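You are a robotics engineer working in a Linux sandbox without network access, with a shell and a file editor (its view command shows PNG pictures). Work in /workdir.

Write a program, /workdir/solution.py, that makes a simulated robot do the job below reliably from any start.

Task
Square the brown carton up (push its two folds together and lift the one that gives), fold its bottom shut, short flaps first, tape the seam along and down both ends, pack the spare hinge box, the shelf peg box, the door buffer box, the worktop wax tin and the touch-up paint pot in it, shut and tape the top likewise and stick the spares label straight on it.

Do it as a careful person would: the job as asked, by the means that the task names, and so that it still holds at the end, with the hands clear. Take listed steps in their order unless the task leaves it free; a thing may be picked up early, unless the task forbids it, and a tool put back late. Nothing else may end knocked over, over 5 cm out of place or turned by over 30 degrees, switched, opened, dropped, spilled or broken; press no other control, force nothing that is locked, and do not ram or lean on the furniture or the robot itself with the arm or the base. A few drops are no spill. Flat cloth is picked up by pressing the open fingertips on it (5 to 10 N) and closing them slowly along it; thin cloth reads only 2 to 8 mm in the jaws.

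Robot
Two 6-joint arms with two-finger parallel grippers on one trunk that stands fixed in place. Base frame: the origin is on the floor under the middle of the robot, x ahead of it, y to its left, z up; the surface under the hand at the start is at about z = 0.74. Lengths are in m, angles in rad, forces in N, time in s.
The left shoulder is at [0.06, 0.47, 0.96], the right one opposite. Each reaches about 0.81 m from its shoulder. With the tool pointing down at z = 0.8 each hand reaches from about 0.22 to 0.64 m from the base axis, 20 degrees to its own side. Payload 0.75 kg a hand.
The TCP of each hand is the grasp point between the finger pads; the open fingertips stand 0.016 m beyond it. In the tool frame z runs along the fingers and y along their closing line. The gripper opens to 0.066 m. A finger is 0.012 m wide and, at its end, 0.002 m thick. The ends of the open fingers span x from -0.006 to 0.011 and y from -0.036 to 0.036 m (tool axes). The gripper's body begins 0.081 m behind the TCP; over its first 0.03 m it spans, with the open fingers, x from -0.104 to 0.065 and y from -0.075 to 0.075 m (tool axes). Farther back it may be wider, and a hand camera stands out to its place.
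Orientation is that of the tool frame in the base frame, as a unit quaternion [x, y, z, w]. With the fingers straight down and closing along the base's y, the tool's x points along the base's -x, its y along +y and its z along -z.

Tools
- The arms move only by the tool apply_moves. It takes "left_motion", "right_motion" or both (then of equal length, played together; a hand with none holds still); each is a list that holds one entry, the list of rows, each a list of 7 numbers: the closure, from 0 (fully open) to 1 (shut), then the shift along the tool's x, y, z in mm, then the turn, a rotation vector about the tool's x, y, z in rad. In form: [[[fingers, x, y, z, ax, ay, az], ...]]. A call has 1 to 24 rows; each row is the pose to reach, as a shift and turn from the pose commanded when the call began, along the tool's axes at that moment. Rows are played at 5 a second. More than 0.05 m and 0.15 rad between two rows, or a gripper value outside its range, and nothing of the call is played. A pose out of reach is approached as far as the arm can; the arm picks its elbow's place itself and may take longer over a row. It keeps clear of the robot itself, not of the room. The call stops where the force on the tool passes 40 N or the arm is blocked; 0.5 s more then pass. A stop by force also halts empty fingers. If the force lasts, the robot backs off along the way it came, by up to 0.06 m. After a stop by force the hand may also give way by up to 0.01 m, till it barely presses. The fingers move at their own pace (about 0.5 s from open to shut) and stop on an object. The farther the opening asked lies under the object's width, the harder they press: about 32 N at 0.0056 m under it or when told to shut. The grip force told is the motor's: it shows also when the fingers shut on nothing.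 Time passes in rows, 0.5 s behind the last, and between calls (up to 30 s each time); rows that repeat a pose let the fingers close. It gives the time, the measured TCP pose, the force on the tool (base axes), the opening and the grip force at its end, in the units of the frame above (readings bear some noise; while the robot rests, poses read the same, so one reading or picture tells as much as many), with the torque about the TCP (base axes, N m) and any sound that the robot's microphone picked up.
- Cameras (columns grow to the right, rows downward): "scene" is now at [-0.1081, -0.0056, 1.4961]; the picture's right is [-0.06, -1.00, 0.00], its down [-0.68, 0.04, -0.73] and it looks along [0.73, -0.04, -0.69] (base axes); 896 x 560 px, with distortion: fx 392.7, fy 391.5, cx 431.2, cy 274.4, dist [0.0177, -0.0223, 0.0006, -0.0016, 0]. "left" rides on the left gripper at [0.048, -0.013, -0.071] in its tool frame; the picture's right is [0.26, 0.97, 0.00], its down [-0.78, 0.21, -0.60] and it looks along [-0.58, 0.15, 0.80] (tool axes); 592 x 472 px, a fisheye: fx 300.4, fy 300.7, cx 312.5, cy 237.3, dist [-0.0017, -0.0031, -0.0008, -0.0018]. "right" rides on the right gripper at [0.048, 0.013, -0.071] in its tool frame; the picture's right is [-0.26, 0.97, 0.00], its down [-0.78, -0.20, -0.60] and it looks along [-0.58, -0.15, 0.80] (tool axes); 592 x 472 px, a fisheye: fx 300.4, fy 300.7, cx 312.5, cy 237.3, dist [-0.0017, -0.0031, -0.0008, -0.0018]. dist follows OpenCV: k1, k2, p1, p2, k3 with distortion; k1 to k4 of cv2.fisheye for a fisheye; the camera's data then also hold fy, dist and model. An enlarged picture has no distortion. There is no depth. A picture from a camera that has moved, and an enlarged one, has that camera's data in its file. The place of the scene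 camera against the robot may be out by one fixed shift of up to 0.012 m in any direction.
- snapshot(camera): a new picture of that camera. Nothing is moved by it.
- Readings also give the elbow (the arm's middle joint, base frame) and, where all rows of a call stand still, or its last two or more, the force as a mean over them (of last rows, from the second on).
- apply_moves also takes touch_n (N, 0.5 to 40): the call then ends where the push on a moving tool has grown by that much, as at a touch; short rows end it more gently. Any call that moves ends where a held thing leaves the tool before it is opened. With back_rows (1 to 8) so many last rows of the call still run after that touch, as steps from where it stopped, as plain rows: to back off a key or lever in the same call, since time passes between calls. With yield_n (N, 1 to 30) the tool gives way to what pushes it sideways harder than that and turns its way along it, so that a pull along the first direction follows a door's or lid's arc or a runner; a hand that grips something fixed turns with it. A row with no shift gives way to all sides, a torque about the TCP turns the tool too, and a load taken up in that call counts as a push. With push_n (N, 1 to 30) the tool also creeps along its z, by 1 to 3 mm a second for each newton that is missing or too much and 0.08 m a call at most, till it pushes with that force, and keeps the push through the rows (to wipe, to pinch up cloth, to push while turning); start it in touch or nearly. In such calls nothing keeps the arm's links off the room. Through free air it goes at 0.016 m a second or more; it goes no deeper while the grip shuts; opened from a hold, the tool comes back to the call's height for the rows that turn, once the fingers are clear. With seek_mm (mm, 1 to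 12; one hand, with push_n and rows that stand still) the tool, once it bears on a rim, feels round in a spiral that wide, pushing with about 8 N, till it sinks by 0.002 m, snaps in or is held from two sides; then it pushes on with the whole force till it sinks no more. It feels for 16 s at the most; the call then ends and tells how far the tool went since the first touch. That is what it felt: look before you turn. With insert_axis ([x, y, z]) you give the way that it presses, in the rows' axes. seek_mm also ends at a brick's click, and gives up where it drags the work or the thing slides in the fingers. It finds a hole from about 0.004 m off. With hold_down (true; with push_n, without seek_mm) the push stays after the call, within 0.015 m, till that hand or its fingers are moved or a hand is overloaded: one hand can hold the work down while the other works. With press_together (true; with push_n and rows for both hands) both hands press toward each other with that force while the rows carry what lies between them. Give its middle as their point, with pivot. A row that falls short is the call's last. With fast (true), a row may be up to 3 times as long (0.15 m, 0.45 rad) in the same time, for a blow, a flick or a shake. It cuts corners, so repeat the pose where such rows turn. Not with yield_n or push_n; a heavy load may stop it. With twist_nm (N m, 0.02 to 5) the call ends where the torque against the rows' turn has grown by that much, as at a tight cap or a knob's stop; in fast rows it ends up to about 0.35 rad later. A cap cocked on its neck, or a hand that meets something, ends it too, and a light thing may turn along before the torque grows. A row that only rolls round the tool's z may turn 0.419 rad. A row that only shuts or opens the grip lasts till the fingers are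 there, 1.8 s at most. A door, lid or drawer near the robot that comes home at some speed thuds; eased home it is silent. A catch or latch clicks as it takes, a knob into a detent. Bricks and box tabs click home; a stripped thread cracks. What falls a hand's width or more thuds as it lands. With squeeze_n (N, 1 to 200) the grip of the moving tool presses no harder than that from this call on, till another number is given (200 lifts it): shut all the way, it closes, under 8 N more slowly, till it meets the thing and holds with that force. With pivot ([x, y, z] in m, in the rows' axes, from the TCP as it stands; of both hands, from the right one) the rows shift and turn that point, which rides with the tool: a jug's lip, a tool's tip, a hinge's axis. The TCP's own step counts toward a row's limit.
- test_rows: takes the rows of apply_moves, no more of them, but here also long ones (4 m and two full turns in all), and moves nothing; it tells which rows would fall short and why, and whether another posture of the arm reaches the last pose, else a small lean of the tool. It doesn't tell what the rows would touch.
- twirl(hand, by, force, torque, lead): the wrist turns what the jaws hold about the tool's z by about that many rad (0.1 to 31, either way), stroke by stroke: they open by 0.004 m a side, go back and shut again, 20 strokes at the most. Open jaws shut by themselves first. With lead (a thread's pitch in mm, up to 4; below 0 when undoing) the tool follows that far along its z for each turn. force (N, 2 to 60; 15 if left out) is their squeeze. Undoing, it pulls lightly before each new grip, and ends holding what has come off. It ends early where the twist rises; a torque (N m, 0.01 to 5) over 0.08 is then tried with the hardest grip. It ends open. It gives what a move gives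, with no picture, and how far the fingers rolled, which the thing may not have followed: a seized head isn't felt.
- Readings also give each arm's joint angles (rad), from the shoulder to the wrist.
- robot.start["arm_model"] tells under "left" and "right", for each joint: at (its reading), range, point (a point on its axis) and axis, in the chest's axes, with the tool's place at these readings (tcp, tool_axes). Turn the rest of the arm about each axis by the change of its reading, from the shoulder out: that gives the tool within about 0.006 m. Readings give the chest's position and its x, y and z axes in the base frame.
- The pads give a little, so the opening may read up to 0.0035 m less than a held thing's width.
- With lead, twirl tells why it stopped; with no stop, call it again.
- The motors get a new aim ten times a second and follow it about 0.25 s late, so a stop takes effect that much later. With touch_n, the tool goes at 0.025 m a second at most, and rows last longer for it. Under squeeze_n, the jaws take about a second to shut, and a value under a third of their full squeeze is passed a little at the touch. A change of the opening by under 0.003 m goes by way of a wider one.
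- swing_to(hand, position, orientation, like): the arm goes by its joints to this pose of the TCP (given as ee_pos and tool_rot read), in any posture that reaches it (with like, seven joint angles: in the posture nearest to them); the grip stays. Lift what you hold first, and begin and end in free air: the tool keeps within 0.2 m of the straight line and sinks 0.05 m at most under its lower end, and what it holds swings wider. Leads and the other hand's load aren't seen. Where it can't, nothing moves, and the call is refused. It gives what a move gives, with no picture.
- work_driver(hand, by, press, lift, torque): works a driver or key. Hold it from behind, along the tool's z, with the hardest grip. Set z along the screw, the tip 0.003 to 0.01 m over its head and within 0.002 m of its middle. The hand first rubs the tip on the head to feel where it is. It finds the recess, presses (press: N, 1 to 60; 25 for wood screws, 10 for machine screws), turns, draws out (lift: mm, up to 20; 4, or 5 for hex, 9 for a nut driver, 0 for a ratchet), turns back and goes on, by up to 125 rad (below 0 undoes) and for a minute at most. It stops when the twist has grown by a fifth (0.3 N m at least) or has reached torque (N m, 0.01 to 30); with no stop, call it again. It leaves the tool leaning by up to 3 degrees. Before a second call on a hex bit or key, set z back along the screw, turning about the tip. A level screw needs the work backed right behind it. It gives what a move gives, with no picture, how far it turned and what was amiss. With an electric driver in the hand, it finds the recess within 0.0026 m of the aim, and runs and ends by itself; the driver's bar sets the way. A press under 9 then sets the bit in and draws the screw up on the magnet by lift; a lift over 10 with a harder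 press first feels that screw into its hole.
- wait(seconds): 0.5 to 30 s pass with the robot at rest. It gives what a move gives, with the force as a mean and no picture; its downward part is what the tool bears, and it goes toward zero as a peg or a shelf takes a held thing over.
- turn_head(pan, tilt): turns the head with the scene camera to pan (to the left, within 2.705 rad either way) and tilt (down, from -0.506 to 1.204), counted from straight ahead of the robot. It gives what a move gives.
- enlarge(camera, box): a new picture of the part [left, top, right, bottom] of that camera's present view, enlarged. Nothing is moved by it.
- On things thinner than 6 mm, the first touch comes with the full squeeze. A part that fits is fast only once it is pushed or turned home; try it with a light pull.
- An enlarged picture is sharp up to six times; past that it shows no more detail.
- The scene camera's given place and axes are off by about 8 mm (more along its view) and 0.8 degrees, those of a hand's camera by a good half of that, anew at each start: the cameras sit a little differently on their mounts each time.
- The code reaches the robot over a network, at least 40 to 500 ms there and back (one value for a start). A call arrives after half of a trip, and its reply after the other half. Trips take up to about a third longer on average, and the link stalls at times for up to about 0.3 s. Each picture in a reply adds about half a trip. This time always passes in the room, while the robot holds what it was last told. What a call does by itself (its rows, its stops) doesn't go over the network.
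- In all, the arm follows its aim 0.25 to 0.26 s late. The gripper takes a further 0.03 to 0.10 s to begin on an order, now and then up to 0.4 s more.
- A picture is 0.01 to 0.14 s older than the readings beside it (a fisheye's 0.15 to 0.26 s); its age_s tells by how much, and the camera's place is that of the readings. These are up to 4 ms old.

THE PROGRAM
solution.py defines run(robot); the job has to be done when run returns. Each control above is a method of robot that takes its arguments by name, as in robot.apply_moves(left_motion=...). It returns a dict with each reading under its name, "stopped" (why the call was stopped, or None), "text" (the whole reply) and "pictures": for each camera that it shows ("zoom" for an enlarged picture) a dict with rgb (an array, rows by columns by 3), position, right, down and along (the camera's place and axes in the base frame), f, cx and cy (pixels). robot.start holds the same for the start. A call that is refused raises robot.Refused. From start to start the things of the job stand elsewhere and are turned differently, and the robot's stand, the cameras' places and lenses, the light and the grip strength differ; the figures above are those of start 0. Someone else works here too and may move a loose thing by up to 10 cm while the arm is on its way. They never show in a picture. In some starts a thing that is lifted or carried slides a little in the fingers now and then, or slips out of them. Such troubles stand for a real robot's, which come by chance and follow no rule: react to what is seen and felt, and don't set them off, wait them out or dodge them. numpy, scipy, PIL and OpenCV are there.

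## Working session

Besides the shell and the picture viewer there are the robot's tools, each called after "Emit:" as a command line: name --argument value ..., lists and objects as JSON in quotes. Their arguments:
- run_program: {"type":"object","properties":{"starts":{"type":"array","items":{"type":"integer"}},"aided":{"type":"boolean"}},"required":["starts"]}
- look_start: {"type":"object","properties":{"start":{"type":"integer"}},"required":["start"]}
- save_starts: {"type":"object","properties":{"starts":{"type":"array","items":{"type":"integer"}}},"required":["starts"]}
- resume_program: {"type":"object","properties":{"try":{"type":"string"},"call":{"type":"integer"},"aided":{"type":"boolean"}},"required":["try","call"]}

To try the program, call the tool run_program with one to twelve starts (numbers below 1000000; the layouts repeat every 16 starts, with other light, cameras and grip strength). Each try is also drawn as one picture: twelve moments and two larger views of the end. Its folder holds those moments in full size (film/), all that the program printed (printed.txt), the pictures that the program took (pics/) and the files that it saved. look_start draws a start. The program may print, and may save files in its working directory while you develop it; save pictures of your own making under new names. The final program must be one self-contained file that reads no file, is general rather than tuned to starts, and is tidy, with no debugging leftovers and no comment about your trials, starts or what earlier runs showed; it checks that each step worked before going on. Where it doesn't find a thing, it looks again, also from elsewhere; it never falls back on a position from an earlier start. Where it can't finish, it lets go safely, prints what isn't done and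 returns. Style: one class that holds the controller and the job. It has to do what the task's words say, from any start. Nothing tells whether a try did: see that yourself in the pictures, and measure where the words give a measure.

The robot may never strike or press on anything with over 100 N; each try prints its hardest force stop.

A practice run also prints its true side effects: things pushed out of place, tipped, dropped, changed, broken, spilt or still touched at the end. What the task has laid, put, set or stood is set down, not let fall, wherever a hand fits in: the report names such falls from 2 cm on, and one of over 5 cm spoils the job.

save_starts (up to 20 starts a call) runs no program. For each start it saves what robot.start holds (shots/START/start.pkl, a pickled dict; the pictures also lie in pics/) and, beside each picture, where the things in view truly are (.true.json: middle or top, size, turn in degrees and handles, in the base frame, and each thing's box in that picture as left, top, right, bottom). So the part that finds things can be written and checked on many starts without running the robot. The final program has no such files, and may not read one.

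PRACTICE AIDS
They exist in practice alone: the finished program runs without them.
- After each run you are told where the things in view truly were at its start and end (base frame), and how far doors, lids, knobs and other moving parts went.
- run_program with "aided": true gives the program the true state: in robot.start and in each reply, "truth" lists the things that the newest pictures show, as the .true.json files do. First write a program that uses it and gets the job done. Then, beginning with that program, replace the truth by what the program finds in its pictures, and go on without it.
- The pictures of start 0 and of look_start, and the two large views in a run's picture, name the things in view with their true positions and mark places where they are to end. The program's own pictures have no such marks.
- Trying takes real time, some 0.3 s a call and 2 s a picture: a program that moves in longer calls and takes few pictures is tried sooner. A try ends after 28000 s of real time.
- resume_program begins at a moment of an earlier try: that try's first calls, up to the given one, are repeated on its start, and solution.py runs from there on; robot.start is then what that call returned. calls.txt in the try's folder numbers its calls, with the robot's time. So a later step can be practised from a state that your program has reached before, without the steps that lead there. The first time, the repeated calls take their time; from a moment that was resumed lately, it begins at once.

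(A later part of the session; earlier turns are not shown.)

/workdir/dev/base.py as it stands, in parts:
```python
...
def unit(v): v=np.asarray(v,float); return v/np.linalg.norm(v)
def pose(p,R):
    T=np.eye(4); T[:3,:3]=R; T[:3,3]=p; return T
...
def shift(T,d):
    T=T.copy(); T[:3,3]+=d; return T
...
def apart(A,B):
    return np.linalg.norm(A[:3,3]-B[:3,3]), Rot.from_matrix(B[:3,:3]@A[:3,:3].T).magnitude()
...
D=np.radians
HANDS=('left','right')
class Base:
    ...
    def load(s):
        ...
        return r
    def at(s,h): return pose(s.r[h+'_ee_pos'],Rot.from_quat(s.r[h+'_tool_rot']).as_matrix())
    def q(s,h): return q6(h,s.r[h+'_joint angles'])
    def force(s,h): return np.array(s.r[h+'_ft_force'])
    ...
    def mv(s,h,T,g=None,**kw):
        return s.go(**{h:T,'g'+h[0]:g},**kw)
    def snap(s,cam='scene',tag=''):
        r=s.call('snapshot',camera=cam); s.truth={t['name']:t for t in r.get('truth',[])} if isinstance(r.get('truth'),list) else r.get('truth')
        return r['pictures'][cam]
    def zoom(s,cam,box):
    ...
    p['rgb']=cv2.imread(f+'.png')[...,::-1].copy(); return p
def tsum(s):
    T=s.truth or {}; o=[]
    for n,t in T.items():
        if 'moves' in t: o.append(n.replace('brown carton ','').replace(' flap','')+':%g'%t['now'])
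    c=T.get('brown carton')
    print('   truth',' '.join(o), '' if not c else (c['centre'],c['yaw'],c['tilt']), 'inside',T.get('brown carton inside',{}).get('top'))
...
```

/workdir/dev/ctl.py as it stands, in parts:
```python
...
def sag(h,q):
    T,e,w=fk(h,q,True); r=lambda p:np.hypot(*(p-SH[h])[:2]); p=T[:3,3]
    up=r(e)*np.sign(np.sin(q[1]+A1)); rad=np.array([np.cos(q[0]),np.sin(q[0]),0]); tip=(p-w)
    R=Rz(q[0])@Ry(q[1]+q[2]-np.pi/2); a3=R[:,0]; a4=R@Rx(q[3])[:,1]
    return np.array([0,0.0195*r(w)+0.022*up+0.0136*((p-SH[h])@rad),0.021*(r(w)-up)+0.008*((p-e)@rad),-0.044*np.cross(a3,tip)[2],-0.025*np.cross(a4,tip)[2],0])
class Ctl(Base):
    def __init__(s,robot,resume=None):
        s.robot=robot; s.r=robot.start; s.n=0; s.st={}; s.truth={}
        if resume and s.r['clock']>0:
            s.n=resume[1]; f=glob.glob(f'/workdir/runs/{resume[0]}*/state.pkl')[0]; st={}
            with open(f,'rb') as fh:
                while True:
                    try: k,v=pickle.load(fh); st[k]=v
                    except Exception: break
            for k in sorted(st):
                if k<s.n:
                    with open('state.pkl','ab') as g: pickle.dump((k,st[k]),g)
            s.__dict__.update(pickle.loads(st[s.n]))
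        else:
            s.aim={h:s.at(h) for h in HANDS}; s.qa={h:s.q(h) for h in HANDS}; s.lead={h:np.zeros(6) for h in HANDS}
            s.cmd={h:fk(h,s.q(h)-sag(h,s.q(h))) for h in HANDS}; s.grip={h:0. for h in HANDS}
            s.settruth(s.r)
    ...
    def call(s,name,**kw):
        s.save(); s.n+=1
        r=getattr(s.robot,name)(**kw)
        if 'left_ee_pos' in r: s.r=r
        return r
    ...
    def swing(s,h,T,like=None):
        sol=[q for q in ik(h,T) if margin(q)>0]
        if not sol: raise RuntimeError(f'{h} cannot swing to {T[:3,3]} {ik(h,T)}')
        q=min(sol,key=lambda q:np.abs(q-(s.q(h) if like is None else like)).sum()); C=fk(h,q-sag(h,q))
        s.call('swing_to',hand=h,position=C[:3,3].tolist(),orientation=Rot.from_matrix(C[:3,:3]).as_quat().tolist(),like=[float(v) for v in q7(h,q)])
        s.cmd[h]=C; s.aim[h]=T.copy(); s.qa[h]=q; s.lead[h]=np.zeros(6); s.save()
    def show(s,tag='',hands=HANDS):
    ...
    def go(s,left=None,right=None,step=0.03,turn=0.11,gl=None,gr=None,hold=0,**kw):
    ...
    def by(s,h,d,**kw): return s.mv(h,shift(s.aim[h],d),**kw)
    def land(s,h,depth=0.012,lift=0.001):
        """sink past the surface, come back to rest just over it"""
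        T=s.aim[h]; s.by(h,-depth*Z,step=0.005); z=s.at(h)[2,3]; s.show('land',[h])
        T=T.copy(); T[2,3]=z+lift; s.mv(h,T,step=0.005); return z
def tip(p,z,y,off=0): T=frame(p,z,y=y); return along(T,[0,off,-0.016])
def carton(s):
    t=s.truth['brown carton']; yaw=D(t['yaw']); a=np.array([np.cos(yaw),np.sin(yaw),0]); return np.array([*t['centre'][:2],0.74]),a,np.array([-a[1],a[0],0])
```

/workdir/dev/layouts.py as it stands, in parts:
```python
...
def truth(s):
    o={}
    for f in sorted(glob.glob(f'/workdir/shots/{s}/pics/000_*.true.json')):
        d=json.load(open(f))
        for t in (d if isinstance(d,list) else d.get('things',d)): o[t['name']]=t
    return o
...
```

Emit:
run_program --starts '[13]' --aided true

```text
start 13: the program ran to its end; ended at 47 s after 34 calls; force stops 0; side effects: none; picture: runs/017_start13/film.png
truly, at the start (base frame, m): brown carton middle [0.487, -0.142, 0.742], turned -112.0 degrees; spare hinge box middle [0.392, 0.192, 0.757], turned 100.0 degrees; brown carton inside top [0.445, -0.126, 0.828], turned -112.0 degrees; shelf peg box middle [0.338, 0.027, 0.753], turned -52.0 degrees; door buffer box middle [0.494, 0.179, 0.755], turned -62.0 degrees; worktop wax tin middle [0.37, 0.286, 0.753], turned -118.0 degrees; touch-up paint pot middle [0.48, 0.069, 0.765], turned -167.0 degrees; spares label middle [0.609, 0.121, 0.815], turned -94.0 degrees; brown carton left bottom flap middle [0.416, -0.076, 0.749], turned to 0.0 degrees (shut 90.0, open 0.0); brown carton front bottom flap middle [0.399, -0.107, 0.742], turned to 0.0 degrees (shut 90.0, open 0.0); brown carton back bottom flap middle [0.337, -0.265, 0.752], turned to 0.0 degrees (shut 90.0, open 0.0); brown carton left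 wall middle [0.499, -0.109, 0.749], turned to 2.0 degrees (shut 90.0, open 0.0); label feeder middle [0.635, 0.119, 0.777], turned -94.0 degrees; brown carton back wall middle [0.424, -0.3, 0.752], turned to 178.0 degrees (shut 90.0, open 0.0); brown carton left top flap middle [0.583, -0.143, 0.749], turned to 0.0 degrees (shut 90.0, open 0.0); brown carton front top flap middle [0.574, -0.177, 0.742], turned to 0.0 degrees (shut 90.0, open 0.0)
truly, at the end (base frame, m): brown carton middle [0.555, -0.105, 0.742], turned -118.0 degrees; spare hinge box middle [0.392, 0.192, 0.757], turned 100.0 degrees; brown carton inside top [0.516, -0.084, 0.828], turned -118.0 degrees; shelf peg box middle [0.338, 0.027, 0.753], turned -52.0 degrees; door buffer box middle [0.494, 0.179, 0.755], turned -62.0 degrees; worktop wax tin middle [0.37, 0.286, 0.753], turned -118.0 degrees; touch-up paint pot middle [0.489, 0.089, 0.765], turned -139.0 degrees; spares label middle [0.609, 0.121, 0.815], turned -94.0 degrees; brown carton back bottom flap middle [0.393, -0.211, 0.756], turned to 0.3 degrees (shut 90.0, open 0.0); brown carton front bottom flap middle [0.472, -0.061, 0.742], turned to 0.2 degrees (shut 90.0, open 0.0); brown carton right bottom flap middle [0.38, -0.244, 0.747], turned to 0.0 degrees (shut 90.0, open 0.0); brown carton left bottom flap middle [0.492, -0.032, 0.751], turned to 0.2 degrees (shut 90.0, open 0.0); brown carton back wall middle [0.476, -0.255, 0.756], turned to 176.5 degrees (shut 90.0, open 0.0); brown carton left wall middle [0.572, -0.074, 0.751], turned to 3.5 degrees (shut 90.0, open 0.0); brown carton back top flap middle [0.559, -0.299, 0.756], turned to 0.2 degrees (shut 90.0, open 0.0); brown carton front top flap middle [0.638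, -0.149, 0.742], turned to 0.4 degrees (shut 90.0, open 0.0)
truly, parts that move: brown carton left bottom flap turns from 90 (shut) to 0 (open) degrees: 0 at the start, 0 to 1 on the way, 0.2 at the end; brown carton front bottom flap turns from 90 (shut) to 0 (open) degrees: 0 at the start, -1.3 to 0.2 on the way, 0.2 at the end; brown carton back bottom flap turns from 90 (shut) to 0 (open) degrees: 0 at the start, -1.3 to 1.2 on the way, 0.3 at the end; brown carton left wall turns from 90 (shut) to 0 (open) degrees: 2 at the start, 2 to 39.8 on the way, 3.5 at the end; brown carton back wall turns from 90 (shut) to 0 (open) degrees: 178 at the start, 140.2 to 178 on the way, 176.5 at the end; brown carton left top flap turns from 90 (shut) to 0 (open) degrees: 0 at the start, 0 to 0 on the way, 0 at the end; brown carton front top flap turns from 90 (shut) to 0 (open) degrees: 0 at the start, 0 to 1 on the way, 0.4 at the end; brown carton back top flap turns from 90 (shut) to 0 (open) degrees: 0 at the start, 0 to 0.2 on the way, 0.2 at the end
ruth front bottom:-1.2 right bottom:3.7 left bottom:0.1 back bottom:-1.3 right wall:39.8 back wall:140.2 left wall:39.8 right top:0.1 ([0.514, -0.14, 0.744], -115.0, 1) inside [0.475, -0.121, 0.831]
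[21] arc 25 | l [ 0.376 -0.095  0.754] e[ 4.3 -8.  16.4] 2.0d F[-4.  6. 10.] g0.0 | r [ 0.298 -0.337  0.842] e[-1.6  1.9  0.5] 0.3d F[ 1.  0. -0.] g65.8
   truth front bottom:-1.2 left bottom:0.1 right bottom:2.5 back bottom:-1.3 back wall:159 left wall:21 back top:0 front top:0.5 ([0.515, -0.139, 0.744], -115.0, 1) inside [0.476, -0.12, 0.831]
[23] arc 70 | l [ 0.376 -0.095  0.754] e[ 4.3 -8.1 16.4] 2.0d F[-4.  5. 11.] g0.0 | r [ 0.335 -0.25   0.929] e[-0.7 -0.3 -0.3] 0.2d F[ 0.  0. -1.] g65.8
   truth right bottom:2.4 back bottom:-1.3 front bottom:-1.3 right wall:21.4 back wall:158.6 left bottom:0.2 left wall:21.4 right top:0.1 ([0.558, -0.096, 0.77], -120.0, 13) inside [0.532, -0.058, 0.856]
[25] arc 90 | l [ 0.376 -0.095  0.754] e[ 4.5 -8.2 16.4] 2.1d F[-3.  5. 11.] g0.0 | r [ 0.356 -0.201  0.932] e[-1.2 -5.  -7.4] 1.4d F[-5. -6. -2.] g65.8
   truth right bottom:1.9 back bottom:-0.9 right wall:18.6 front bottom:-0.6 back wall:161.4 left bottom:0.5 right top:0.1 back top:0 ([0.575, -0.072, 0.776], -124.0, 17) inside [0.552, -0.026, 0.859]
[27] arc 105 | l [ 0.376 -0.096  0.754] e[ 4.8 -9.1 16.2] 2.4d F[-2.  3. 10.] g0.0 | r [ 0.375 -0.161  0.928] e[ 1.1 -5.7 -5.4] 1.3d F[-3. -5. -2.] g65.8
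   truth right bottom:-0.8 back bottom:1.2 right wall:2 back wall:178 front bottom:-0.7 left bottom:1 right top:0.1 back top:0 ([0.58, -0.065, 0.795], -123.0, 26) inside [0.564, -0.009, 0.872]
[29] arc 70 | l [ 0.376 -0.096  0.754] e[ 4.7 -9.1 16.2] 2.5d F[-1.  3. 10.] g0.0 | r [ 0.335 -0.25   0.929] e[-0.5  0.4 -0.5] 0.3d F[ 2.  1. -2.] g65.8
   truth right bottom:0.5 back bottom:0.2 front bottom:-0.7 right wall:12.1 left bottom:1 back wall:167.9 left wall:12.1 right top:0.1 ([0.562, -0.097, 0.78], -119.0, 17) inside [0.538, -0.054, 0.864]
[31] off | l [ 0.376 -0.096  0.754] e[ 4.7 -9.1 16.2] 2.5d F[-2.  3. 10.] g0.0 | r [ 0.306 -0.323  0.96 ] e[-0.1  0.7  0.8] 0.3d F[ 2.  1. -1.] g65.8
   truth back bottom:0.3 front bottom:0.2 right bottom:0 left bottom:0.2 back wall:176.5 left wall:3.5 back top:0.2 front top:0.4 ([0.555, -0.105, 0.742], -118.0, 0) inside [0.516, -0.084, 0.828]
   truth back bottom:0.3 front bottom:0.2 right bottom:0 left bottom:0.2 back wall:176.5 left wall:3.5 back top:0.2 front top:0.4 ([0.555, -0.105, 0.742], -118.0, 0) inside [0.516, -0.084, 0.828]
```

```bash
cd /workdir; cat > dev/p <<'E'
#!/bin/bash
d=$(ls -d /workdir/runs/* | sort -V | tail -${2:-1} | head -1); echo $d; head -n ${1:-200} $d/printed.txt | cut -c1-${3:-260}
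E
chmod +x dev/p; dev/p 22
```

```text
/workdir/runs/017_start13
[2] sw | l [ 0.338 -0.075  0.909] e[-5.1 -0.   4.7] 0.4d F[-1.  4. -1.] g66.0 | r [ 0.282 -0.382  0.928] e[0.5 0.9 0.2] 0.5d F[ 2. -1. -1.] g66.1
[3] over | l [ 0.343 -0.076  0.787] e[-0.8 -0.5  2.8] 0.3d F[1. 0. 2.] g0.0 | r [ 0.283 -0.383  0.807] e[ 0.9  0.  -0.7] 0.4d F[-1.  1.  0.] g66.1
[4] near | l [ 0.344 -0.077  0.762] e[-0.  -1.6  4.1] 0.3d F[-2.  3.  1.] g0.0 | r [ 0.283 -0.384  0.779] e[ 1.5 -0.5 -0.5] 0.2d F[-0.  0.  2.] g66.1
[5] land | l [ 0.344 -0.078  0.754] e[ 0.8 -3.   8.1] 0.6d F[-3.  4.  5.] g0.0
[7] land | r [ 0.282 -0.385  0.773] e[ 0.4 -1.8  6.1] 1.3d F[-8. -9. 24.] g63.0
[8] landed | l [ 0.343 -0.075  0.754] e[-0.9  0.6 -1.6] 0.2d F[ 1. -3. -2.] g0.0 | r [ 0.281 -0.385  0.776] e[-0.8 -1.4  0.2] 0.2d F[-0.  0. -2.] g65.8
[9] push | r [ 0.296 -0.355  0.777] e[ 2.5 -1.5  1.7] 0.5d F[-2. -0. -0.] g65.8
[10] in | l [ 0.37  -0.087  0.758] e[-1.4 -0.7  2.4] 0.1d F[-2.  4.  0.] g0.0
[11] down | l [ 0.375 -0.094  0.754] e[ 3.3 -6.9 16.4] 1.4d F[-2.  5.  8.] g0.0
[12] arc 12 | l [ 0.375 -0.094  0.754] e[ 4.1 -7.9 16.4] 1.9d F[-3.  4. 10.] g0.0 | r [ 0.295 -0.351  0.804] e[-0.3 -0.9 -1.3] 0.5d F[ 1. -1. -3.] g65.8
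   truth front bottom:-0.7 left bottom:0.1 right bottom:0.8 back bottom:-0.1 left wall:10.5 back wall:169.5 back top:0 front top:0.2 ([0.511, -0.14, 0.742], -115.0, 0) inside [0.47, -0.121, 0.829]
[15] arc 25 | l [ 0.376 -0.094  0.754] e[ 4.2 -7.9 16.4] 1.9d F[-3.  5. 10.] g0.0 | r [ 0.3   -0.341  0.84 ] e[-0.1 -2.2 -1.1] 0.4d F[ 2. -1. -3.] g65.8
   truth front bottom:-1.3 left bottom:0.1 right bottom:2 back bottom:-0.8 left wall:22.5 back wall:157.5 back top:0 front top:0.2 ([0.511, -0.14, 0.743], -115.0, 0) inside [0.471, -0.121, 0.83]
[17] arc 10 | l [ 0.376 -0.095  0.754] e[ 4.2 -8.  16.4] 1.9d F[-3.  4. 10.] g0.0 | r [ 0.296 -0.352  0.799] e[ 0.9 -1.1 -0.3] 0.2d F[-1.  0.  1.] g65.8
   truth front bottom:-1 left bottom:0.1 right bottom:1.7 back bottom:-1.1 left wall:8.3 back wall:171.7 back top:0 front top:0.5 ([0.512, -0.14, 0.742], -114.0, 0) inside [0.472, -0.122, 0.829]
[19] arc 45 | l [ 0.376 -0.095  0.754] e[ 4.3 -8.  16.4] 2.0d F[-3.  6. 12.] g0.0 | r [ 0.311 -0.31   0.89 ] e[-1.5 -2.7 -0.1] 0.5d F[ 0. -2. -3.] g65.8
   truth front bottom:-1.2 right bottom:3.7 left bottom:0.1 back bottom:-1.3 right wall:39.8 back wall:140.2 left wall:39.8 right top:0.1 ([0.514, -0.14, 0.744], -115.0, 1) inside [0.475, -0.121, 0.831]
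[21] arc 25 | l [ 0.376 -0.095  0.754] e[ 4.3 -8.  16.4] 2.0d F[-4.  6. 10.] g0.0 | r [ 0.298 -0.337  0.842] e[-1.6  1.9  0.5] 0.3d F[ 1.  0. -0.] g65.8
   truth front bottom:-1.2 left bottom:0.1 right bottom:2.5 back bottom:-1.3 back wall:159 left wall:21 back top:0 front top:0.5 ([0.515, -0.139, 0.744], -115.0, 1) inside [0.476, -0.12, 0.831]
[23] arc 70 | l [ 0.376 -0.095  0.754] e[ 4.3 -8.1 16.4] 2.0d F[-4.  5. 11.] g0.0 | r [ 0.335 -0.25   0.929] e[-0.7 -0.3 -0.3] 0.2d F[ 0.  0. -1.] g65.8
   truth right bottom:2.4 back bottom:-1.3 front bottom:-1.3 right wall:21.4 back wall:158.6 left bottom:0.2 left wall:21.4 right top:0.1 ([0.558, -0.096, 0.77], -120.0, 13) inside [0.532, -0.058, 0.856]
[25] arc 90 | l [ 0.376 -0.095  0.754] e[ 4.5 -8.2 16.4] 2.1d F[-3.  5. 11.] g0.0 | r [ 0.356 -0.201  0.932] e[-1.2 -5.  -7.4] 1.4d F[-5. -6. -2.] g65.8
```

```bash
cd /workdir; cat > solution.py <<'E'
import sys; sys.path.insert(0,'/workdir/dev')
from ctl import *
def run(robot):
    s=Ctl(robot); C,a,b=carton(s)
    tl=D(35); tr=D(58)
    L=tip(C-0.0*a-0.0*b+0.011*Z,-Z*np.cos(tl)+unit([0.5,-0.86,0])*np.sin(tl),[0.86,0.5,0]); R=tip(C+0.305*a-0.12*b,-Z*np.cos(tr)-a*np.sin(tr),Z,0.034)
    s.swing('right',shift(R,[0,0,0.15])); s.swing('left',shift(L,[0,0,0.15]))
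    s.go(shift(L,[0,0,0.03]),shift(R,[0,0,0.03]),gl=1); 
    s.go(shift(L,[0,0,0.004]),shift(R,[0,0,0.0005]),step=0.01); s.show('near')
    s.by('left',-0.03*Z,step=0.004); s.show('down',['left'])
    s.by('right',-0.036*a,step=0.004); s.show('push',['right'])
    R=s.aim['right']
    def arc(t): return shift(R,0.07*((1-np.cos(t))*b+np.sin(t)*Z))
    last=0
    for th in (5,10,20,0,30,45,0,60,90,30,0):
        s.mv('right',[arc(D(x)) for x in np.linspace(last,th,4)[1:]],step=0.01,hold=3); last=th; s.show('arc %d'%th)
        s.look(C+0.1*a+0.02*Z,0.25)
    s.call('wait',seconds=10)
    s.look(C+0.08*a+0.05*Z)
E
```

```text
(no output)
```

Emit:
run_program --starts '[13]' --aided true

```text
start 13: the program crashed; ended at 3 s after 1 calls; force stops 0; side effects: none; picture: runs/018_start13/film.png
truly, at the start (base frame, m): brown carton middle [0.487, -0.142, 0.742], turned -112.0 degrees; spare hinge box middle [0.392, 0.192, 0.757], turned 100.0 degrees; brown carton inside top [0.445, -0.126, 0.828], turned -112.0 degrees; shelf peg box middle [0.338, 0.027, 0.753], turned -52.0 degrees; door buffer box middle [0.494, 0.179, 0.755], turned -62.0 degrees; worktop wax tin middle [0.37, 0.286, 0.753], turned -118.0 degrees; touch-up paint pot middle [0.48, 0.069, 0.765], turned -167.0 degrees; spares label middle [0.609, 0.121, 0.815], turned -94.0 degrees; brown carton left bottom flap middle [0.416, -0.076, 0.749], turned to 0.0 degrees (shut 90.0, open 0.0); brown carton front bottom flap middle [0.399, -0.107, 0.742], turned to 0.0 degrees (shut 90.0, open 0.0); brown carton back bottom flap middle [0.337, -0.265, 0.752], turned to 0.0 degrees (shut 90.0, open 0.0); brown carton left wall middle [0.499, -0.109, 0.749], turned to 2.0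 degrees (shut 90.0, open 0.0); label feeder middle [0.635, 0.119, 0.777], turned -94.0 degrees; brown carton back wall middle [0.424, -0.3, 0.752], turned to 178.0 degrees (shut 90.0, open 0.0); brown carton left top flap middle [0.583, -0.143, 0.749], turned to 0.0 degrees (shut 90.0, open 0.0); brown carton front top flap middle [0.574, -0.177, 0.742], turned to 0.0 degrees (shut 90.0, open 0.0)
truly, at the end (base frame, m): brown carton middle [0.487, -0.142, 0.742], turned -112.0 degrees; spare hinge box middle [0.392, 0.192, 0.757], turned 100.0 degrees; brown carton inside top [0.445, -0.126, 0.828], turned -112.0 degrees; shelf peg box middle [0.338, 0.027, 0.753], turned -52.0 degrees; door buffer box middle [0.494, 0.179, 0.755], turned -62.0 degrees; worktop wax tin middle [0.37, 0.286, 0.753], turned -118.0 degrees; touch-up paint pot middle [0.48, 0.069, 0.765], turned -167.0 degrees; spares label middle [0.609, 0.121, 0.815], turned -94.0 degrees; brown carton right bottom flap middle [0.327, -0.299, 0.745], turned to -0.0 degrees (shut 90.0, open 0.0); brown carton back bottom flap middle [0.337, -0.265, 0.752], turned to 0.0 degrees (shut 90.0, open 0.0); brown carton back wall middle [0.424, -0.3, 0.752], turned to 178.0 degrees (shut 90.0, open 0.0); brown carton right top flap middle [0.495, -0.366, 0.745], turned to -0.0 degrees (shut 90.0, open 0.0); brown carton back top flap middle [0.511, -0.335, 0.752], turned to 0.0 degrees (shut 90.0, open 0.0); brown carton front bottom flap middle [0.399, -0.107, 0.742], turned to 0.0 degrees (shut 90.0, open 0.0); label feeder middle [0.635, 0.119, 0.777], turned -94.0 degrees; brown carton left bottom flap middle [0.416, -0.076, 0.749], turned to 0.0 degrees (shut 90.0, open 0.0)
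truly, parts that move: brown carton left bottom flap turns from 90 (shut) to 0 (open) degrees: 0 at the start, 0 to 0 on the way, 0 at the end; brown carton front bottom flap turns from 90 (shut) to 0 (open) degrees: 0 at the start, 0 to 0 on the way, 0 at the end; brown carton back bottom flap turns from 90 (shut) to 0 (open) degrees: 0 at the start, 0 to 0 on the way, 0 at the end; brown carton left wall turns from 90 (shut) to 0 (open) degrees: 2 at the start, 2 to 2 on the way, 2 at the end; brown carton back wall turns from 90 (shut) to 0 (open) degrees: 178 at the start, 178 to 178 on the way, 178 at the end; brown carton left top flap turns from 90 (shut) to 0 (open) degrees: 0 at the start, 0 to 0 on the way, 0 at the end; brown carton front top flap turns from 90 (shut) to 0 (open) degrees: 0 at the start, 0 to 0 on the way, 0 at the end; brown carton back top flap turns from 90 (shut) to 0 (open) degrees: 0 at the start, 0 to 0 on the way, 0 at the end
Traceback (most recent call last):
  File "solution.py", line 7, in run
    s.swing('right',shift(R,[0,0,0.15])); s.swing('left',shift(L,[0,0,0.15]))
                                          ~~~~~~~^^^^^^^^^^^^^^^^^^^^^^^^^^^^
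  File "/workdir/dev/ctl.py", line 43, in swing
    if not sol: raise RuntimeError(f'{h} cannot swing to {T[:3,3]} {ik(h,T)}')
                ^^^^^^^^^^^^^^^^^^^^^^^^^^^^^^^^^^^^^^^^^^^^^^^^^^^^^^^^^^^^^^
RuntimeError: left cannot swing to [ 0.4824 -0.1341  0.9141] []
```

```bash
cd /workdir; dev/p 16; python3 dev/mont.py last zoom 4 450
```

```text
/workdir/runs/018_start13
Traceback (most recent call last):
  File "solution.py", line 7, in run
    s.swing('right',shift(R,[0,0,0.15])); s.swing('left',shift(L,[0,0,0.15]))
                                          ~~~~~~~^^^^^^^^^^^^^^^^^^^^^^^^^^^^
  File "/workdir/dev/ctl.py", line 43, in swing
    if not sol: raise RuntimeError(f'{h} cannot swing to {T[:3,3]} {ik(h,T)}')
                ^^^^^^^^^^^^^^^^^^^^^^^^^^^^^^^^^^^^^^^^^^^^^^^^^^^^^^^^^^^^^^
RuntimeError: left cannot swing to [ 0.4824 -0.1341  0.9141] []Traceback (most recent call last):
  File "/workdir/dev/mont.py", line 18, in <module>
    h=max(i.height for i in ims); W=Image.new('RGB',(w*min(cols,len(ims)),h*((len(ims)+cols-1)//cols)))
ValueError: max() iterable argument is empty
```

View /workdir/tmp/m.png

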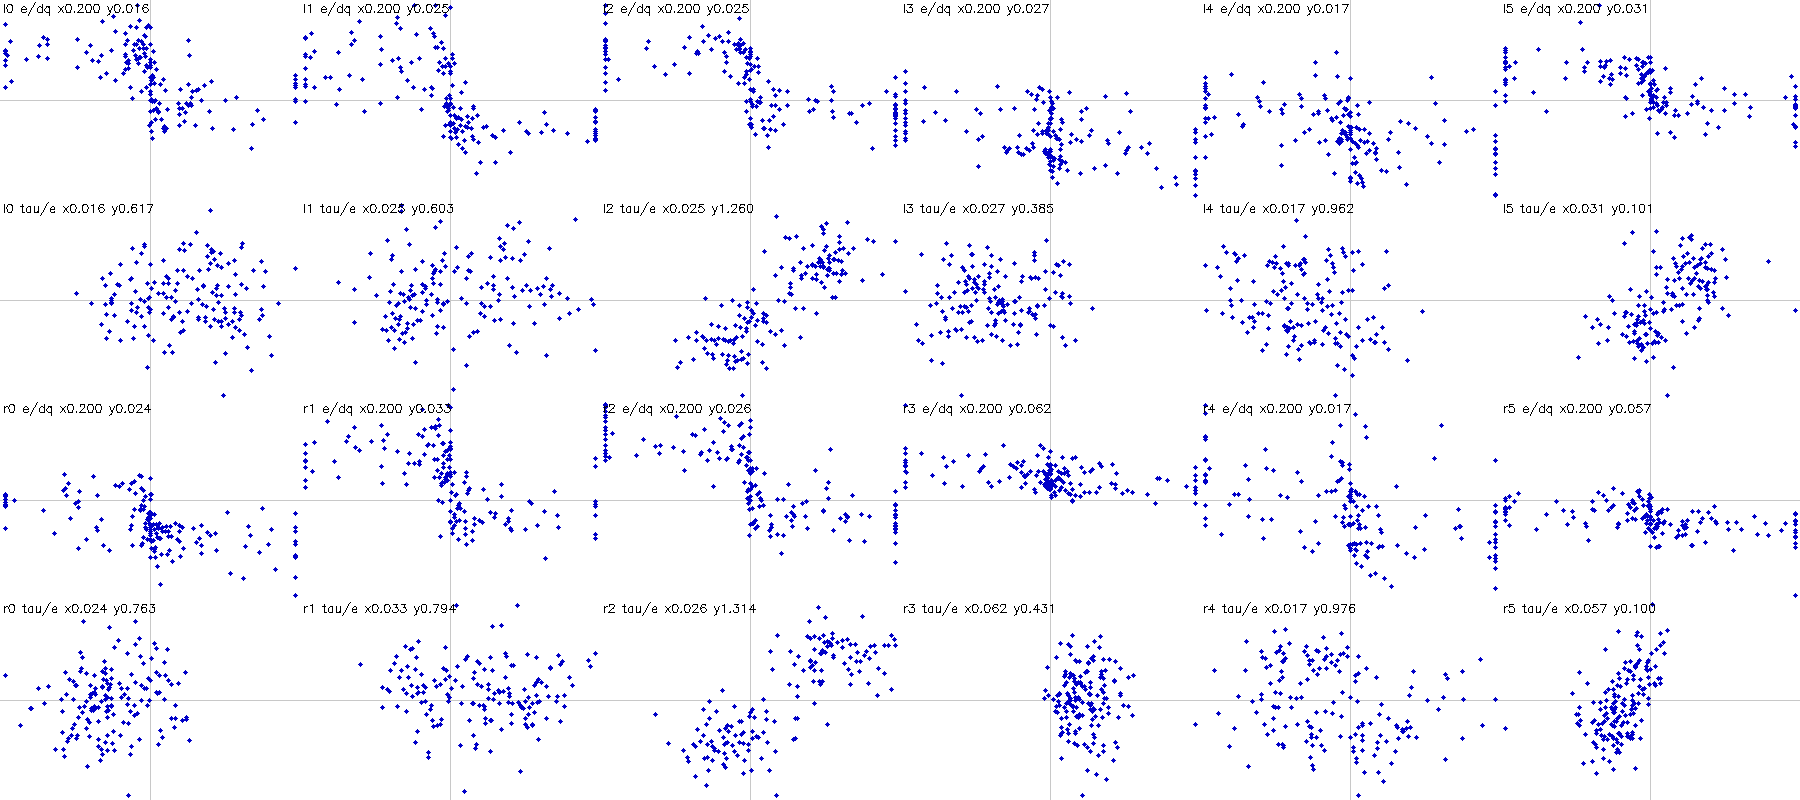

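```bash
cd /workdir; cat > dev/dry.py <<'E'
"""kinematic mock: python3 dev/dry.py START [run call]"""
import sys,runpy,io,contextlib; sys.path.insert(0,'/workdir/dev')
from ctl import *
import ctl
from layouts import truth
class Refused(Exception): pass
class Mock:
    Refused=Refused
    def __init__(s,n,resume):
        s.start=pickle.load(open(f'/workdir/shots/{n%16}/start.pkl','rb')); s.tr=list(truth(n%16).values()); s.start['truth']=s.tr; s.r=dict(s.start); s.ctl=None; s.pics=s.start['pictures']
        if resume: s.start['clock']=1
    def reply(s,**kw):
        s.r=dict(s.r,stopped=None,text='',truth=list(s.ctl.truth.values()),**kw); return s.r
    def put(s,h,T):
        q=min(ik(h,T),key=lambda q:np.abs(q-s.ctl.qa[h]).sum(),default=s.ctl.qa[h]); q=q+sag(h,q); T=fk(h,q)
        s.r=dict(s.r); s.r[h+'_ee_pos']=T[:3,3].tolist(); s.r[h+'_tool_rot']=Rot.from_matrix(T[:3,:3]).as_quat().tolist(); s.r[h+'_joint angles']=q7(h,q)
    def swing_to(s,hand,position,orientation,like=None):
        s.put(hand,pose(position,Rot.from_quat(orientation).as_matrix())); return s.reply()
    def apply_moves(s,**kw):
        for h in HANDS:
            if h+'_motion' in kw:
                P=np.eye(4)
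                for r in kw[h+'_motion'][0]:
                    T=pose(np.array(r[1:4])/1000,Rot.from_rotvec(r[4:]).as_matrix()); d,a=apart(P,T); P=T
                    if d>0.05 or a>0.15: print('ROW TOO LONG',h,d,a)
                s.put(h,s.ctl.cmd[h]@T)
        return s.reply()
    def snapshot(s,camera): return s.reply(pictures={camera:s.pics[camera]})
    def enlarge(s,camera,box): return s.reply(pictures={'zoom':s.pics[camera]})
    def wait(s,**kw): return s.reply()
    def turn_head(s,**kw): return s.reply()
os.makedirs('/workdir/tmp/dry',exist_ok=True); os.chdir('/workdir/tmp/dry'); open('state.pkl','wb').close()
m=Mock(int(sys.argv[1]),len(sys.argv)>2); init=Ctl.__init__
def hook(s,robot,*a,**k):
    m.ctl=s; init(s,robot,*a,**k)
    if len(sys.argv)>2:
        for h in HANDS: m.put(h,s.cmd[h])
        s.r=m.r
Ctl.__init__=hook
o=io.StringIO()
try:
    with contextlib.redirect_stdout(o): runpy.run_path('/workdir/solution.py')['run'](m)
    print('dry ok',m.ctl.n)
except Exception:
    import traceback; print(o.getvalue()[-300:]); print(traceback.format_exc()[-900:])
w=[l for l in o.getvalue().split('\n') if l.startswith(('WARN','ROW'))]; print('\n'.join(w[:8]))
E
sed -i 's/tl=D(35); tr/tl=D(55); tr/' solution.py; python3 dev/dry.py 13
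```

```text
dry ok 31
WARN limit left [-0.936   1.2296  0.8124 -0.5589  0.1675  0.6148]
WARN limit left [-0.936   1.2394  0.8057 -0.5685  0.165   0.6245]
WARN limit left [-0.936   1.2492  0.7986 -0.5778  0.1626  0.634 ]
WARN limit left [-0.936   1.2593  0.7912 -0.5867  0.1604  0.643 ]
WARN limit left [-0.936   1.2695  0.7835 -0.5952  0.1584  0.6516]
WARN limit left [-0.936   1.2798  0.7754 -0.6032  0.1565  0.6596]
```

```bash
cd /workdir; sed -i 's/tl=D(55); tr/tl=D(48); tr/; s/C-0.0\*a-0.0\*b+0.011/C-0.0*a-0.04*b+0.011/; s/shift(L,\[0,0,0.15\]))/shift(L,[0,0,0.10]))/' solution.py; python3 dev/dry.py 13
```

```text
dry ok 31
```

Emit:
run_program --starts '[13]' --aided true

```text
start 13: the program ran to its end; ended at 51 s after 31 calls; force stops 0; side effects: spares carton left is still touched; spares carton left bottom is still touched; spares carton right bottom is still touched; picture: runs/019_start13/film.png
truly, at the start (base frame, m): brown carton middle [0.487, -0.142, 0.742], turned -112.0 degrees; spare hinge box middle [0.392, 0.192, 0.757], turned 100.0 degrees; brown carton inside top [0.445, -0.126, 0.828], turned -112.0 degrees; shelf peg box middle [0.338, 0.027, 0.753], turned -52.0 degrees; door buffer box middle [0.494, 0.179, 0.755], turned -62.0 degrees; worktop wax tin middle [0.37, 0.286, 0.753], turned -118.0 degrees; touch-up paint pot middle [0.48, 0.069, 0.765], turned -167.0 degrees; spares label middle [0.609, 0.121, 0.815], turned -94.0 degrees; brown carton left bottom flap middle [0.416, -0.076, 0.749], turned to 0.0 degrees (shut 90.0, open 0.0); brown carton front bottom flap middle [0.399, -0.107, 0.742], turned to 0.0 degrees (shut 90.0, open 0.0); brown carton back bottom flap middle [0.337, -0.265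, 0.752], turned to 0.0 degrees (shut 90.0, open 0.0); brown carton left wall middle [0.499, -0.109, 0.749], turned to 2.0 degrees (shut 90.0, open 0.0); label feeder middle [0.635, 0.119, 0.777], turned -94.0 degrees; brown carton back wall middle [0.424, -0.3, 0.752], turned to 178.0 degrees (shut 90.0, open 0.0); brown carton left top flap middle [0.583, -0.143, 0.749], turned to 0.0 degrees (shut 90.0, open 0.0); brown carton front top flap middle [0.574, -0.177, 0.742], turned to 0.0 degrees (shut 90.0, open 0.0)
truly, at the end (base frame, m): brown carton middle [0.498, -0.151, 0.742], turned -114.0 degrees; spare hinge box middle [0.392, 0.192, 0.757], turned 100.0 degrees; brown carton inside top [0.458, -0.133, 0.828], turned -114.0 degrees; shelf peg box middle [0.338, 0.027, 0.753], turned -52.0 degrees; door buffer box middle [0.494, 0.179, 0.755], turned -62.0 degrees; worktop wax tin middle [0.37, 0.286, 0.753], turned -118.0 degrees; touch-up paint pot middle [0.48, 0.069, 0.765], turned -167.0 degrees; spares label middle [0.609, 0.121, 0.815], turned -94.0 degrees; brown carton front bottom flap middle [0.412, -0.113, 0.742], turned to 0.0 degrees (shut 90.0, open 0.0); brown carton left bottom flap middle [0.43, -0.082, 0.748], turned to 0.2 degrees (shut 90.0, open 0.0); brown carton left wall middle [0.513, -0.119, 0.749], turned to 2.0 degrees (shut 90.0, open 0.0); brown carton right bottom flap middle [0.333, -0.302, 0.749], turned to 5.4 degrees (shut 90.0, open 0.0); brown carton back bottom flap middle [0.344, -0.268, 0.756], turned to -5.3 degrees (shut 90.0, open 0.0); brown carton right wall middle [0.415, -0.339, 0.745], turned to 2.0 degrees (shut 90.0, open 0.0); brown carton front top flap middle [0.584, -0.189, 0.742], turned to 0.0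 degrees (shut 90.0, open 0.0); brown carton left top flap middle [0.595, -0.155, 0.749], turned to 0.0 degrees (shut 90.0, open 0.0)
truly, parts that move: brown carton left bottom flap turns from 90 (shut) to 0 (open) degrees: 0 at the start, 0 to 0.2 on the way, 0.2 at the end; brown carton front bottom flap turns from 90 (shut) to 0 (open) degrees: 0 at the start, 0 to 0.1 on the way, 0 at the end; brown carton back bottom flap turns from 90 (shut) to 0 (open) degrees: 0 at the start, -7.7 to 0 on the way, -5.3 at the end; brown carton left wall turns from 90 (shut) to 0 (open) degrees: 2 at the start, 2 to 2 on the way, 2 at the end; brown carton back wall turns from 90 (shut) to 0 (open) degrees: 178 at the start, 178 to 178 on the way, 178 at the end; brown carton left top flap turns from 90 (shut) to 0 (open) degrees: 0 at the start, 0 to 0 on the way, 0 at the end; brown carton front top flap turns from 90 (shut) to 0 (open) degrees: 0 at the start, 0 to 0 on the way, 0 at the end; brown carton back top flap turns from 90 (shut) to 0 (open) degrees: 0 at the start, 0 to 0 on the way, 0 at the end
 0.285 -0.348  0.809] e[-0.2 -2.  -3.7] 1.0d F[-3. -2. -8.] g66.1
   truth front bottom:0.1 left bottom:0 left wall:2 right bottom:7.5 back bottom:-7.6 front top:0 left top:0 back wall:178 ([0.5, -0.152, 0.751], -112.0, 4) inside [0.461, -0.129, 0.837]
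[18] arc 45 | l [ 0.465 -0.128  0.784] e[ 21.5 -11.4  48.8] 6.0d F[ 0.  2. 16.] g0.0 | r [ 0.293 -0.351  0.824] e[-2.4 -1.  -3. ] 1.1d F[-1. -2. -8.] g66.1
   truth front bottom:0.1 left bottom:0 left wall:2 right bottom:7.6 back bottom:-7.7 front top:0 left top:0 back wall:178 ([0.503, -0.152, 0.755], -111.0, 6) inside [0.465, -0.127, 0.841]
[20] arc 0 | l [ 0.459 -0.126  0.77 ] e[15.4 -9.8 34.7] 4.5d F[ 1. -0. 11.] g0.0 | r [ 0.276 -0.343  0.776] e[-1.1 -1.1 -1.9] 1.1d F[-4. -3. -0.] g66.1
   truth front bottom:0.1 left bottom:0 left wall:2 right bottom:5.9 back bottom:-5.9 front top:0 left top:0 back wall:178 ([0.498, -0.151, 0.742], -114.0, 0) inside [0.457, -0.133, 0.828]
[22] arc 60 | l [ 0.47  -0.126  0.787] e[26.5 -9.  51.6] 6.5d F[ 1.  3. 19.] g0.0 | r [ 0.306 -0.357  0.835] e[-2.7 -1.4 -3.5] 1.2d F[-3. -2. -8.] g66.1
   truth front bottom:0.1 left bottom:0 left wall:2 right bottom:7.7 back bottom:-7.7 front top:0 left top:0 back wall:178 ([0.508, -0.152, 0.758], -109.0, 8) inside [0.47, -0.126, 0.844]
[24] arc 90 | l [ 0.482 -0.118  0.788] e[37.8 -1.5 52.4] 6.8d F[ 4.  2. 16.] g0.0 | r [ 0.337 -0.37   0.844] e[-4.6 -1.9 -4.1] 1.2d F[-5. -2. -3.] g66.1
   truth front bottom:0.1 left bottom:0.2 left wall:2 right bottom:7.7 back bottom:-7.7 left top:0 front top:0 back wall:178 ([0.518, -0.151, 0.761], -104.0, 9) inside [0.478, -0.126, 0.846]
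[26] arc 30 | l [ 0.462 -0.129  0.78 ] e[ 18.6 -12.1  44.8] 5.7d F[-1.  2. 16.] g0.0 | r [ 0.284 -0.347  0.81 ] e[-0.8 -1.6 -2.7] 1.2d F[ 0. -2. -4.] g66.1
   truth front bottom:0 left bottom:0.2 left wall:2 right bottom:7.7 back bottom:-7.7 front top:0 left top:0 back wall:178 ([0.5, -0.152, 0.751], -113.0, 4) inside [0.462, -0.129, 0.837]
[28] arc 0 | l [ 0.459 -0.127  0.77 ] e[ 15.5 -10.1  34.7] 4.5d F[ 2. -1.  9.] g0.0 | r [ 0.275 -0.343  0.775] e[-2.  -0.8 -2.4] 1.0d F[-3. -3.  0.] g66.1
   truth front bottom:0 left bottom:0.2 left wall:2 right bottom:5.4 back bottom:-5.3 front top:0 left top:0 back wall:178 ([0.498, -0.151, 0.742], -114.0, 0) inside [0.457, -0.133, 0.828]
   truth front bottom:0 left bottom:0.2 left wall:2 right bottom:5.4 back bottom:-5.3 front top:0 left top:0 back wall:178 ([0.498, -0.151, 0.742], -114.0, 0) inside [0.458, -0.133, 0.828]
```

```bash
cd /workdir; dev/p 16; python3 dev/mont.py last zoom 4 400
```

```text
/workdir/runs/019_start13
[4] near | l [ 0.447 -0.117  0.772] e[ 2.8 -0.5  6.1] 0.4d F[-3.  3.  1.] g0.0 | r [ 0.264 -0.376  0.777] e[ 1.4 -0.1 -0.8] 0.2d F[ 0. -0.  2.] g66.1
[5] down | l [ 0.455 -0.128  0.77 ] e[ 10.7 -11.   34.6] 4.0d F[-5.  6. 15.] g0.0
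[6] push | r [ 0.277 -0.347  0.775] e[ 0.4 -4.4 -2.7] 1.5d F[-5. -9.  1.] g66.1
[7] arc 5 | l [ 0.459 -0.126  0.772] e[14.9 -9.1 35.8] 4.2d F[-3.  6. 16.] g0.0 | r [ 0.277 -0.346  0.781] e[ 0.5 -3.5 -2.7] 0.9d F[ 1. -3. -8.] g66.1
   truth front bottom:0.1 left bottom:0 left wall:2 right bottom:7.3 back bottom:-7.3 front top:0 left top:0 back wall:178 ([0.496, -0.15, 0.743], -113.0, 1) inside [0.455, -0.132, 0.83]
[10] arc 10 | l [ 0.459 -0.126  0.773] e[15.3 -9.4 37.3] 4.5d F[-3.  7. 16.] g0.0 | r [ 0.278 -0.346  0.787] e[ 0.2 -3.7 -3.2] 1.3d F[ 1. -3. -7.] g66.1
   truth front bottom:0.1 left bottom:0 left wall:2 right bottom:7.4 back bottom:-7.4 front top:0 left top:0 back wall:178 ([0.496, -0.151, 0.744], -113.0, 1) inside [0.456, -0.131, 0.831]
[12] arc 20 | l [ 0.46  -0.127  0.777] e[ 16.5 -10.1  40.9] 4.8d F[-4.  6. 17.] g0.0 | r [ 0.28  -0.348  0.799] e[-0.  -3.6 -3. ] 1.0d F[-0. -3. -8.] g66.1
   truth front bottom:0.1 left bottom:0 left wall:2 right bottom:7.6 back bottom:-7.6 front top:0 left top:0 back wall:178 ([0.498, -0.151, 0.748], -113.0, 3) inside [0.458, -0.13, 0.834]
[14] arc 0 | l [ 0.459 -0.126  0.77 ] e[15.5 -9.  34.8] 4.4d F[ 0.  2. 12.] g0.0 | r [ 0.276 -0.344  0.776] e[-0.8 -1.5 -2.2] 1.0d F[-3. -3. -1.] g66.1
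   truth front bottom:0.1 left bottom:0 left wall:2 right bottom:5.8 back bottom:-5.7 front top:0 left top:0 back wall:178 ([0.497, -0.15, 0.742], -113.0, 0) inside [0.456, -0.132, 0.828]
[16] arc 30 | l [ 0.463 -0.127  0.78 ] e[ 18.7 -10.7  44.4] 5.3d F[-1.  4. 16.] g0.0 | r [ 0.285 -0.348  0.809] e[-0.2 -2.  -3.7] 1.0d F[-3. -2. -8.] g66.1
   truth front bottom:0.1 left bottom:0 left wall:2 right bottom:7.5 back bottom:-7.6 front top:0 left top:0 back wall:178 ([0.5, -0.152, 0.751], -112.0, 4) inside [0.461, -0.129, 0.837]
[18] arc 45 | l [ 0.465 -0.128  0.784] e[ 21.5 -11.4  48.8] 6.0d F[ 0.  2. 16.] g0.0 | r [ 0.293 -0.351  0.824] e[-2.4 -1.  -3. ] 1.1d F[-1. -2. -8.] g66.1
   truth front bottom:0.1 left bottom:0 left wall:2 right bottom:7.6 back bottom:-7.7 front top:0 left top:0 back wall:178 ([0.503, -0.152, 0.755], -111.0, 6) inside [0.465, -0.127, 0.841]
[20] arc 0 | l [ 0.459 -0.126  0.77 ] e[15.4 -9.8 34.7] 4.5d F[ 1. -0. 11.] g0.0 | r [ 0.276 -0.343  0.776] e[-1.1 -1.1 -1.9] 1.1d F[-4. -3. -0.] g66.1
/workdir/runs/019_start13 12 (1600, 753)
```

View /workdir/tmp/m.png

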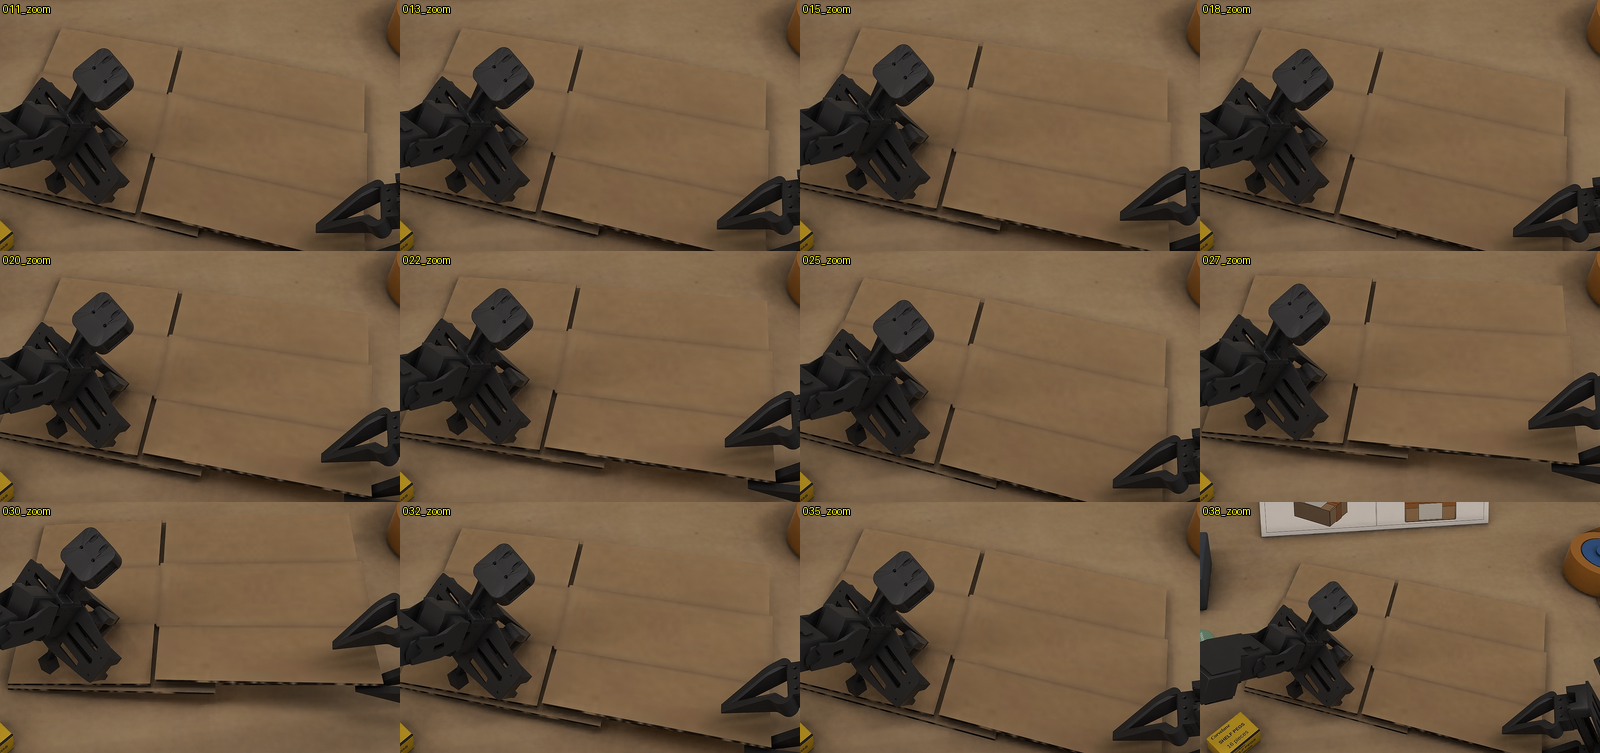

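```bash
cd /workdir; cat > solution.py <<'E'
import sys; sys.path.insert(0,'/workdir/dev')
from ctl import *
def run(robot):
    s=Ctl(robot); C,a,b=carton(s)
    tl=D(30); tr=D(58)
    L=tip(C-0.008*a-0.15*b,-Z*np.cos(tl)+b*np.sin(tl),-a); R=tip(C+0.305*a-0.10*b,-Z*np.cos(tr)-a*np.sin(tr),Z,0.034)
    s.swing('right',shift(R,[0,0,0.15])); s.swing('left',shift(L,[0,0,0.15]))
    s.go(shift(L,[0,0,0.03]),shift(R,[0,0,0.03]),gl=1)
    s.go(shift(L,[0,0,0.004]),shift(R,[0,0,0.0005]),step=0.01)
    s.land('left',lift=0.0005)
    s.by('right',-0.032*a,step=0.004)
    s.by('left',0.026*b,step=0.004); s.show('in',['left'])
    s.by('left',-0.018*Z,step=0.004); s.show('down',['left'])
    R=s.aim['right']; th0=D(2)
    def arc(t): return shift(R,0.16*((np.cos(t)-np.cos(th0))*a+(np.sin(t)-np.sin(th0))*Z)-0.006*b*min(1,t/0.3))
    s.mv('right',[arc(D(x)) for x in np.linspace(2,14,4)[1:]],step=0.02); s.look(C+0.08*a+0.05*Z)
    if s.truth['brown carton left wall']['now']<7: return
    # hop deeper
    s.mv('left',[shift(s.aim['left'],0.024*Z),shift(s.aim['left'],0.024*Z+0.025*b),shift(s.aim['left'],0.025*b)],step=0.03); s.show('hop'); s.look(C+0.08*a+0.05*Z)
    if s.truth['brown carton left wall']['now']<7: return
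    last=14
    for th in (45,70,90,110,125,100,80):
        s.mv('right',[arc(D(x)) for x in np.linspace(last,th,4)[1:]],step=0.02); last=th; s.show('arc %d'%th)
        s.look(C+0.08*a+0.05*Z)
    s.by('right',0.08*a+0.03*Z,step=0.01); s.show('off')
    s.look(C+0.08*a+0.05*Z)
E
sed -i 's/^def tsum(s):/def tsum(s):\n    T=s.truth or {}; g=lambda n:T.get("brown carton "+n,{}).get("now"); c=T.get("brown carton"); w=g("left wall") or g("right wall") or (g("back wall") and round(180-g("back wall"),1))\n    f=lambda e:" ".join(k[0].upper()+str(g(k+" "+e+" flap")) for k in ("left","right","front","back") if g(k+" "+e+" flap") is not None)\n    print("   T wall",w,"| bot",f("bottom"),"| top",f("top"),"|","" if not c else (c["centre"],c["yaw"],c["tilt"]))\ndef tsum0(s):/' dev/base.py; python3 dev/dry.py 13
```

```text
dry ok 12
```

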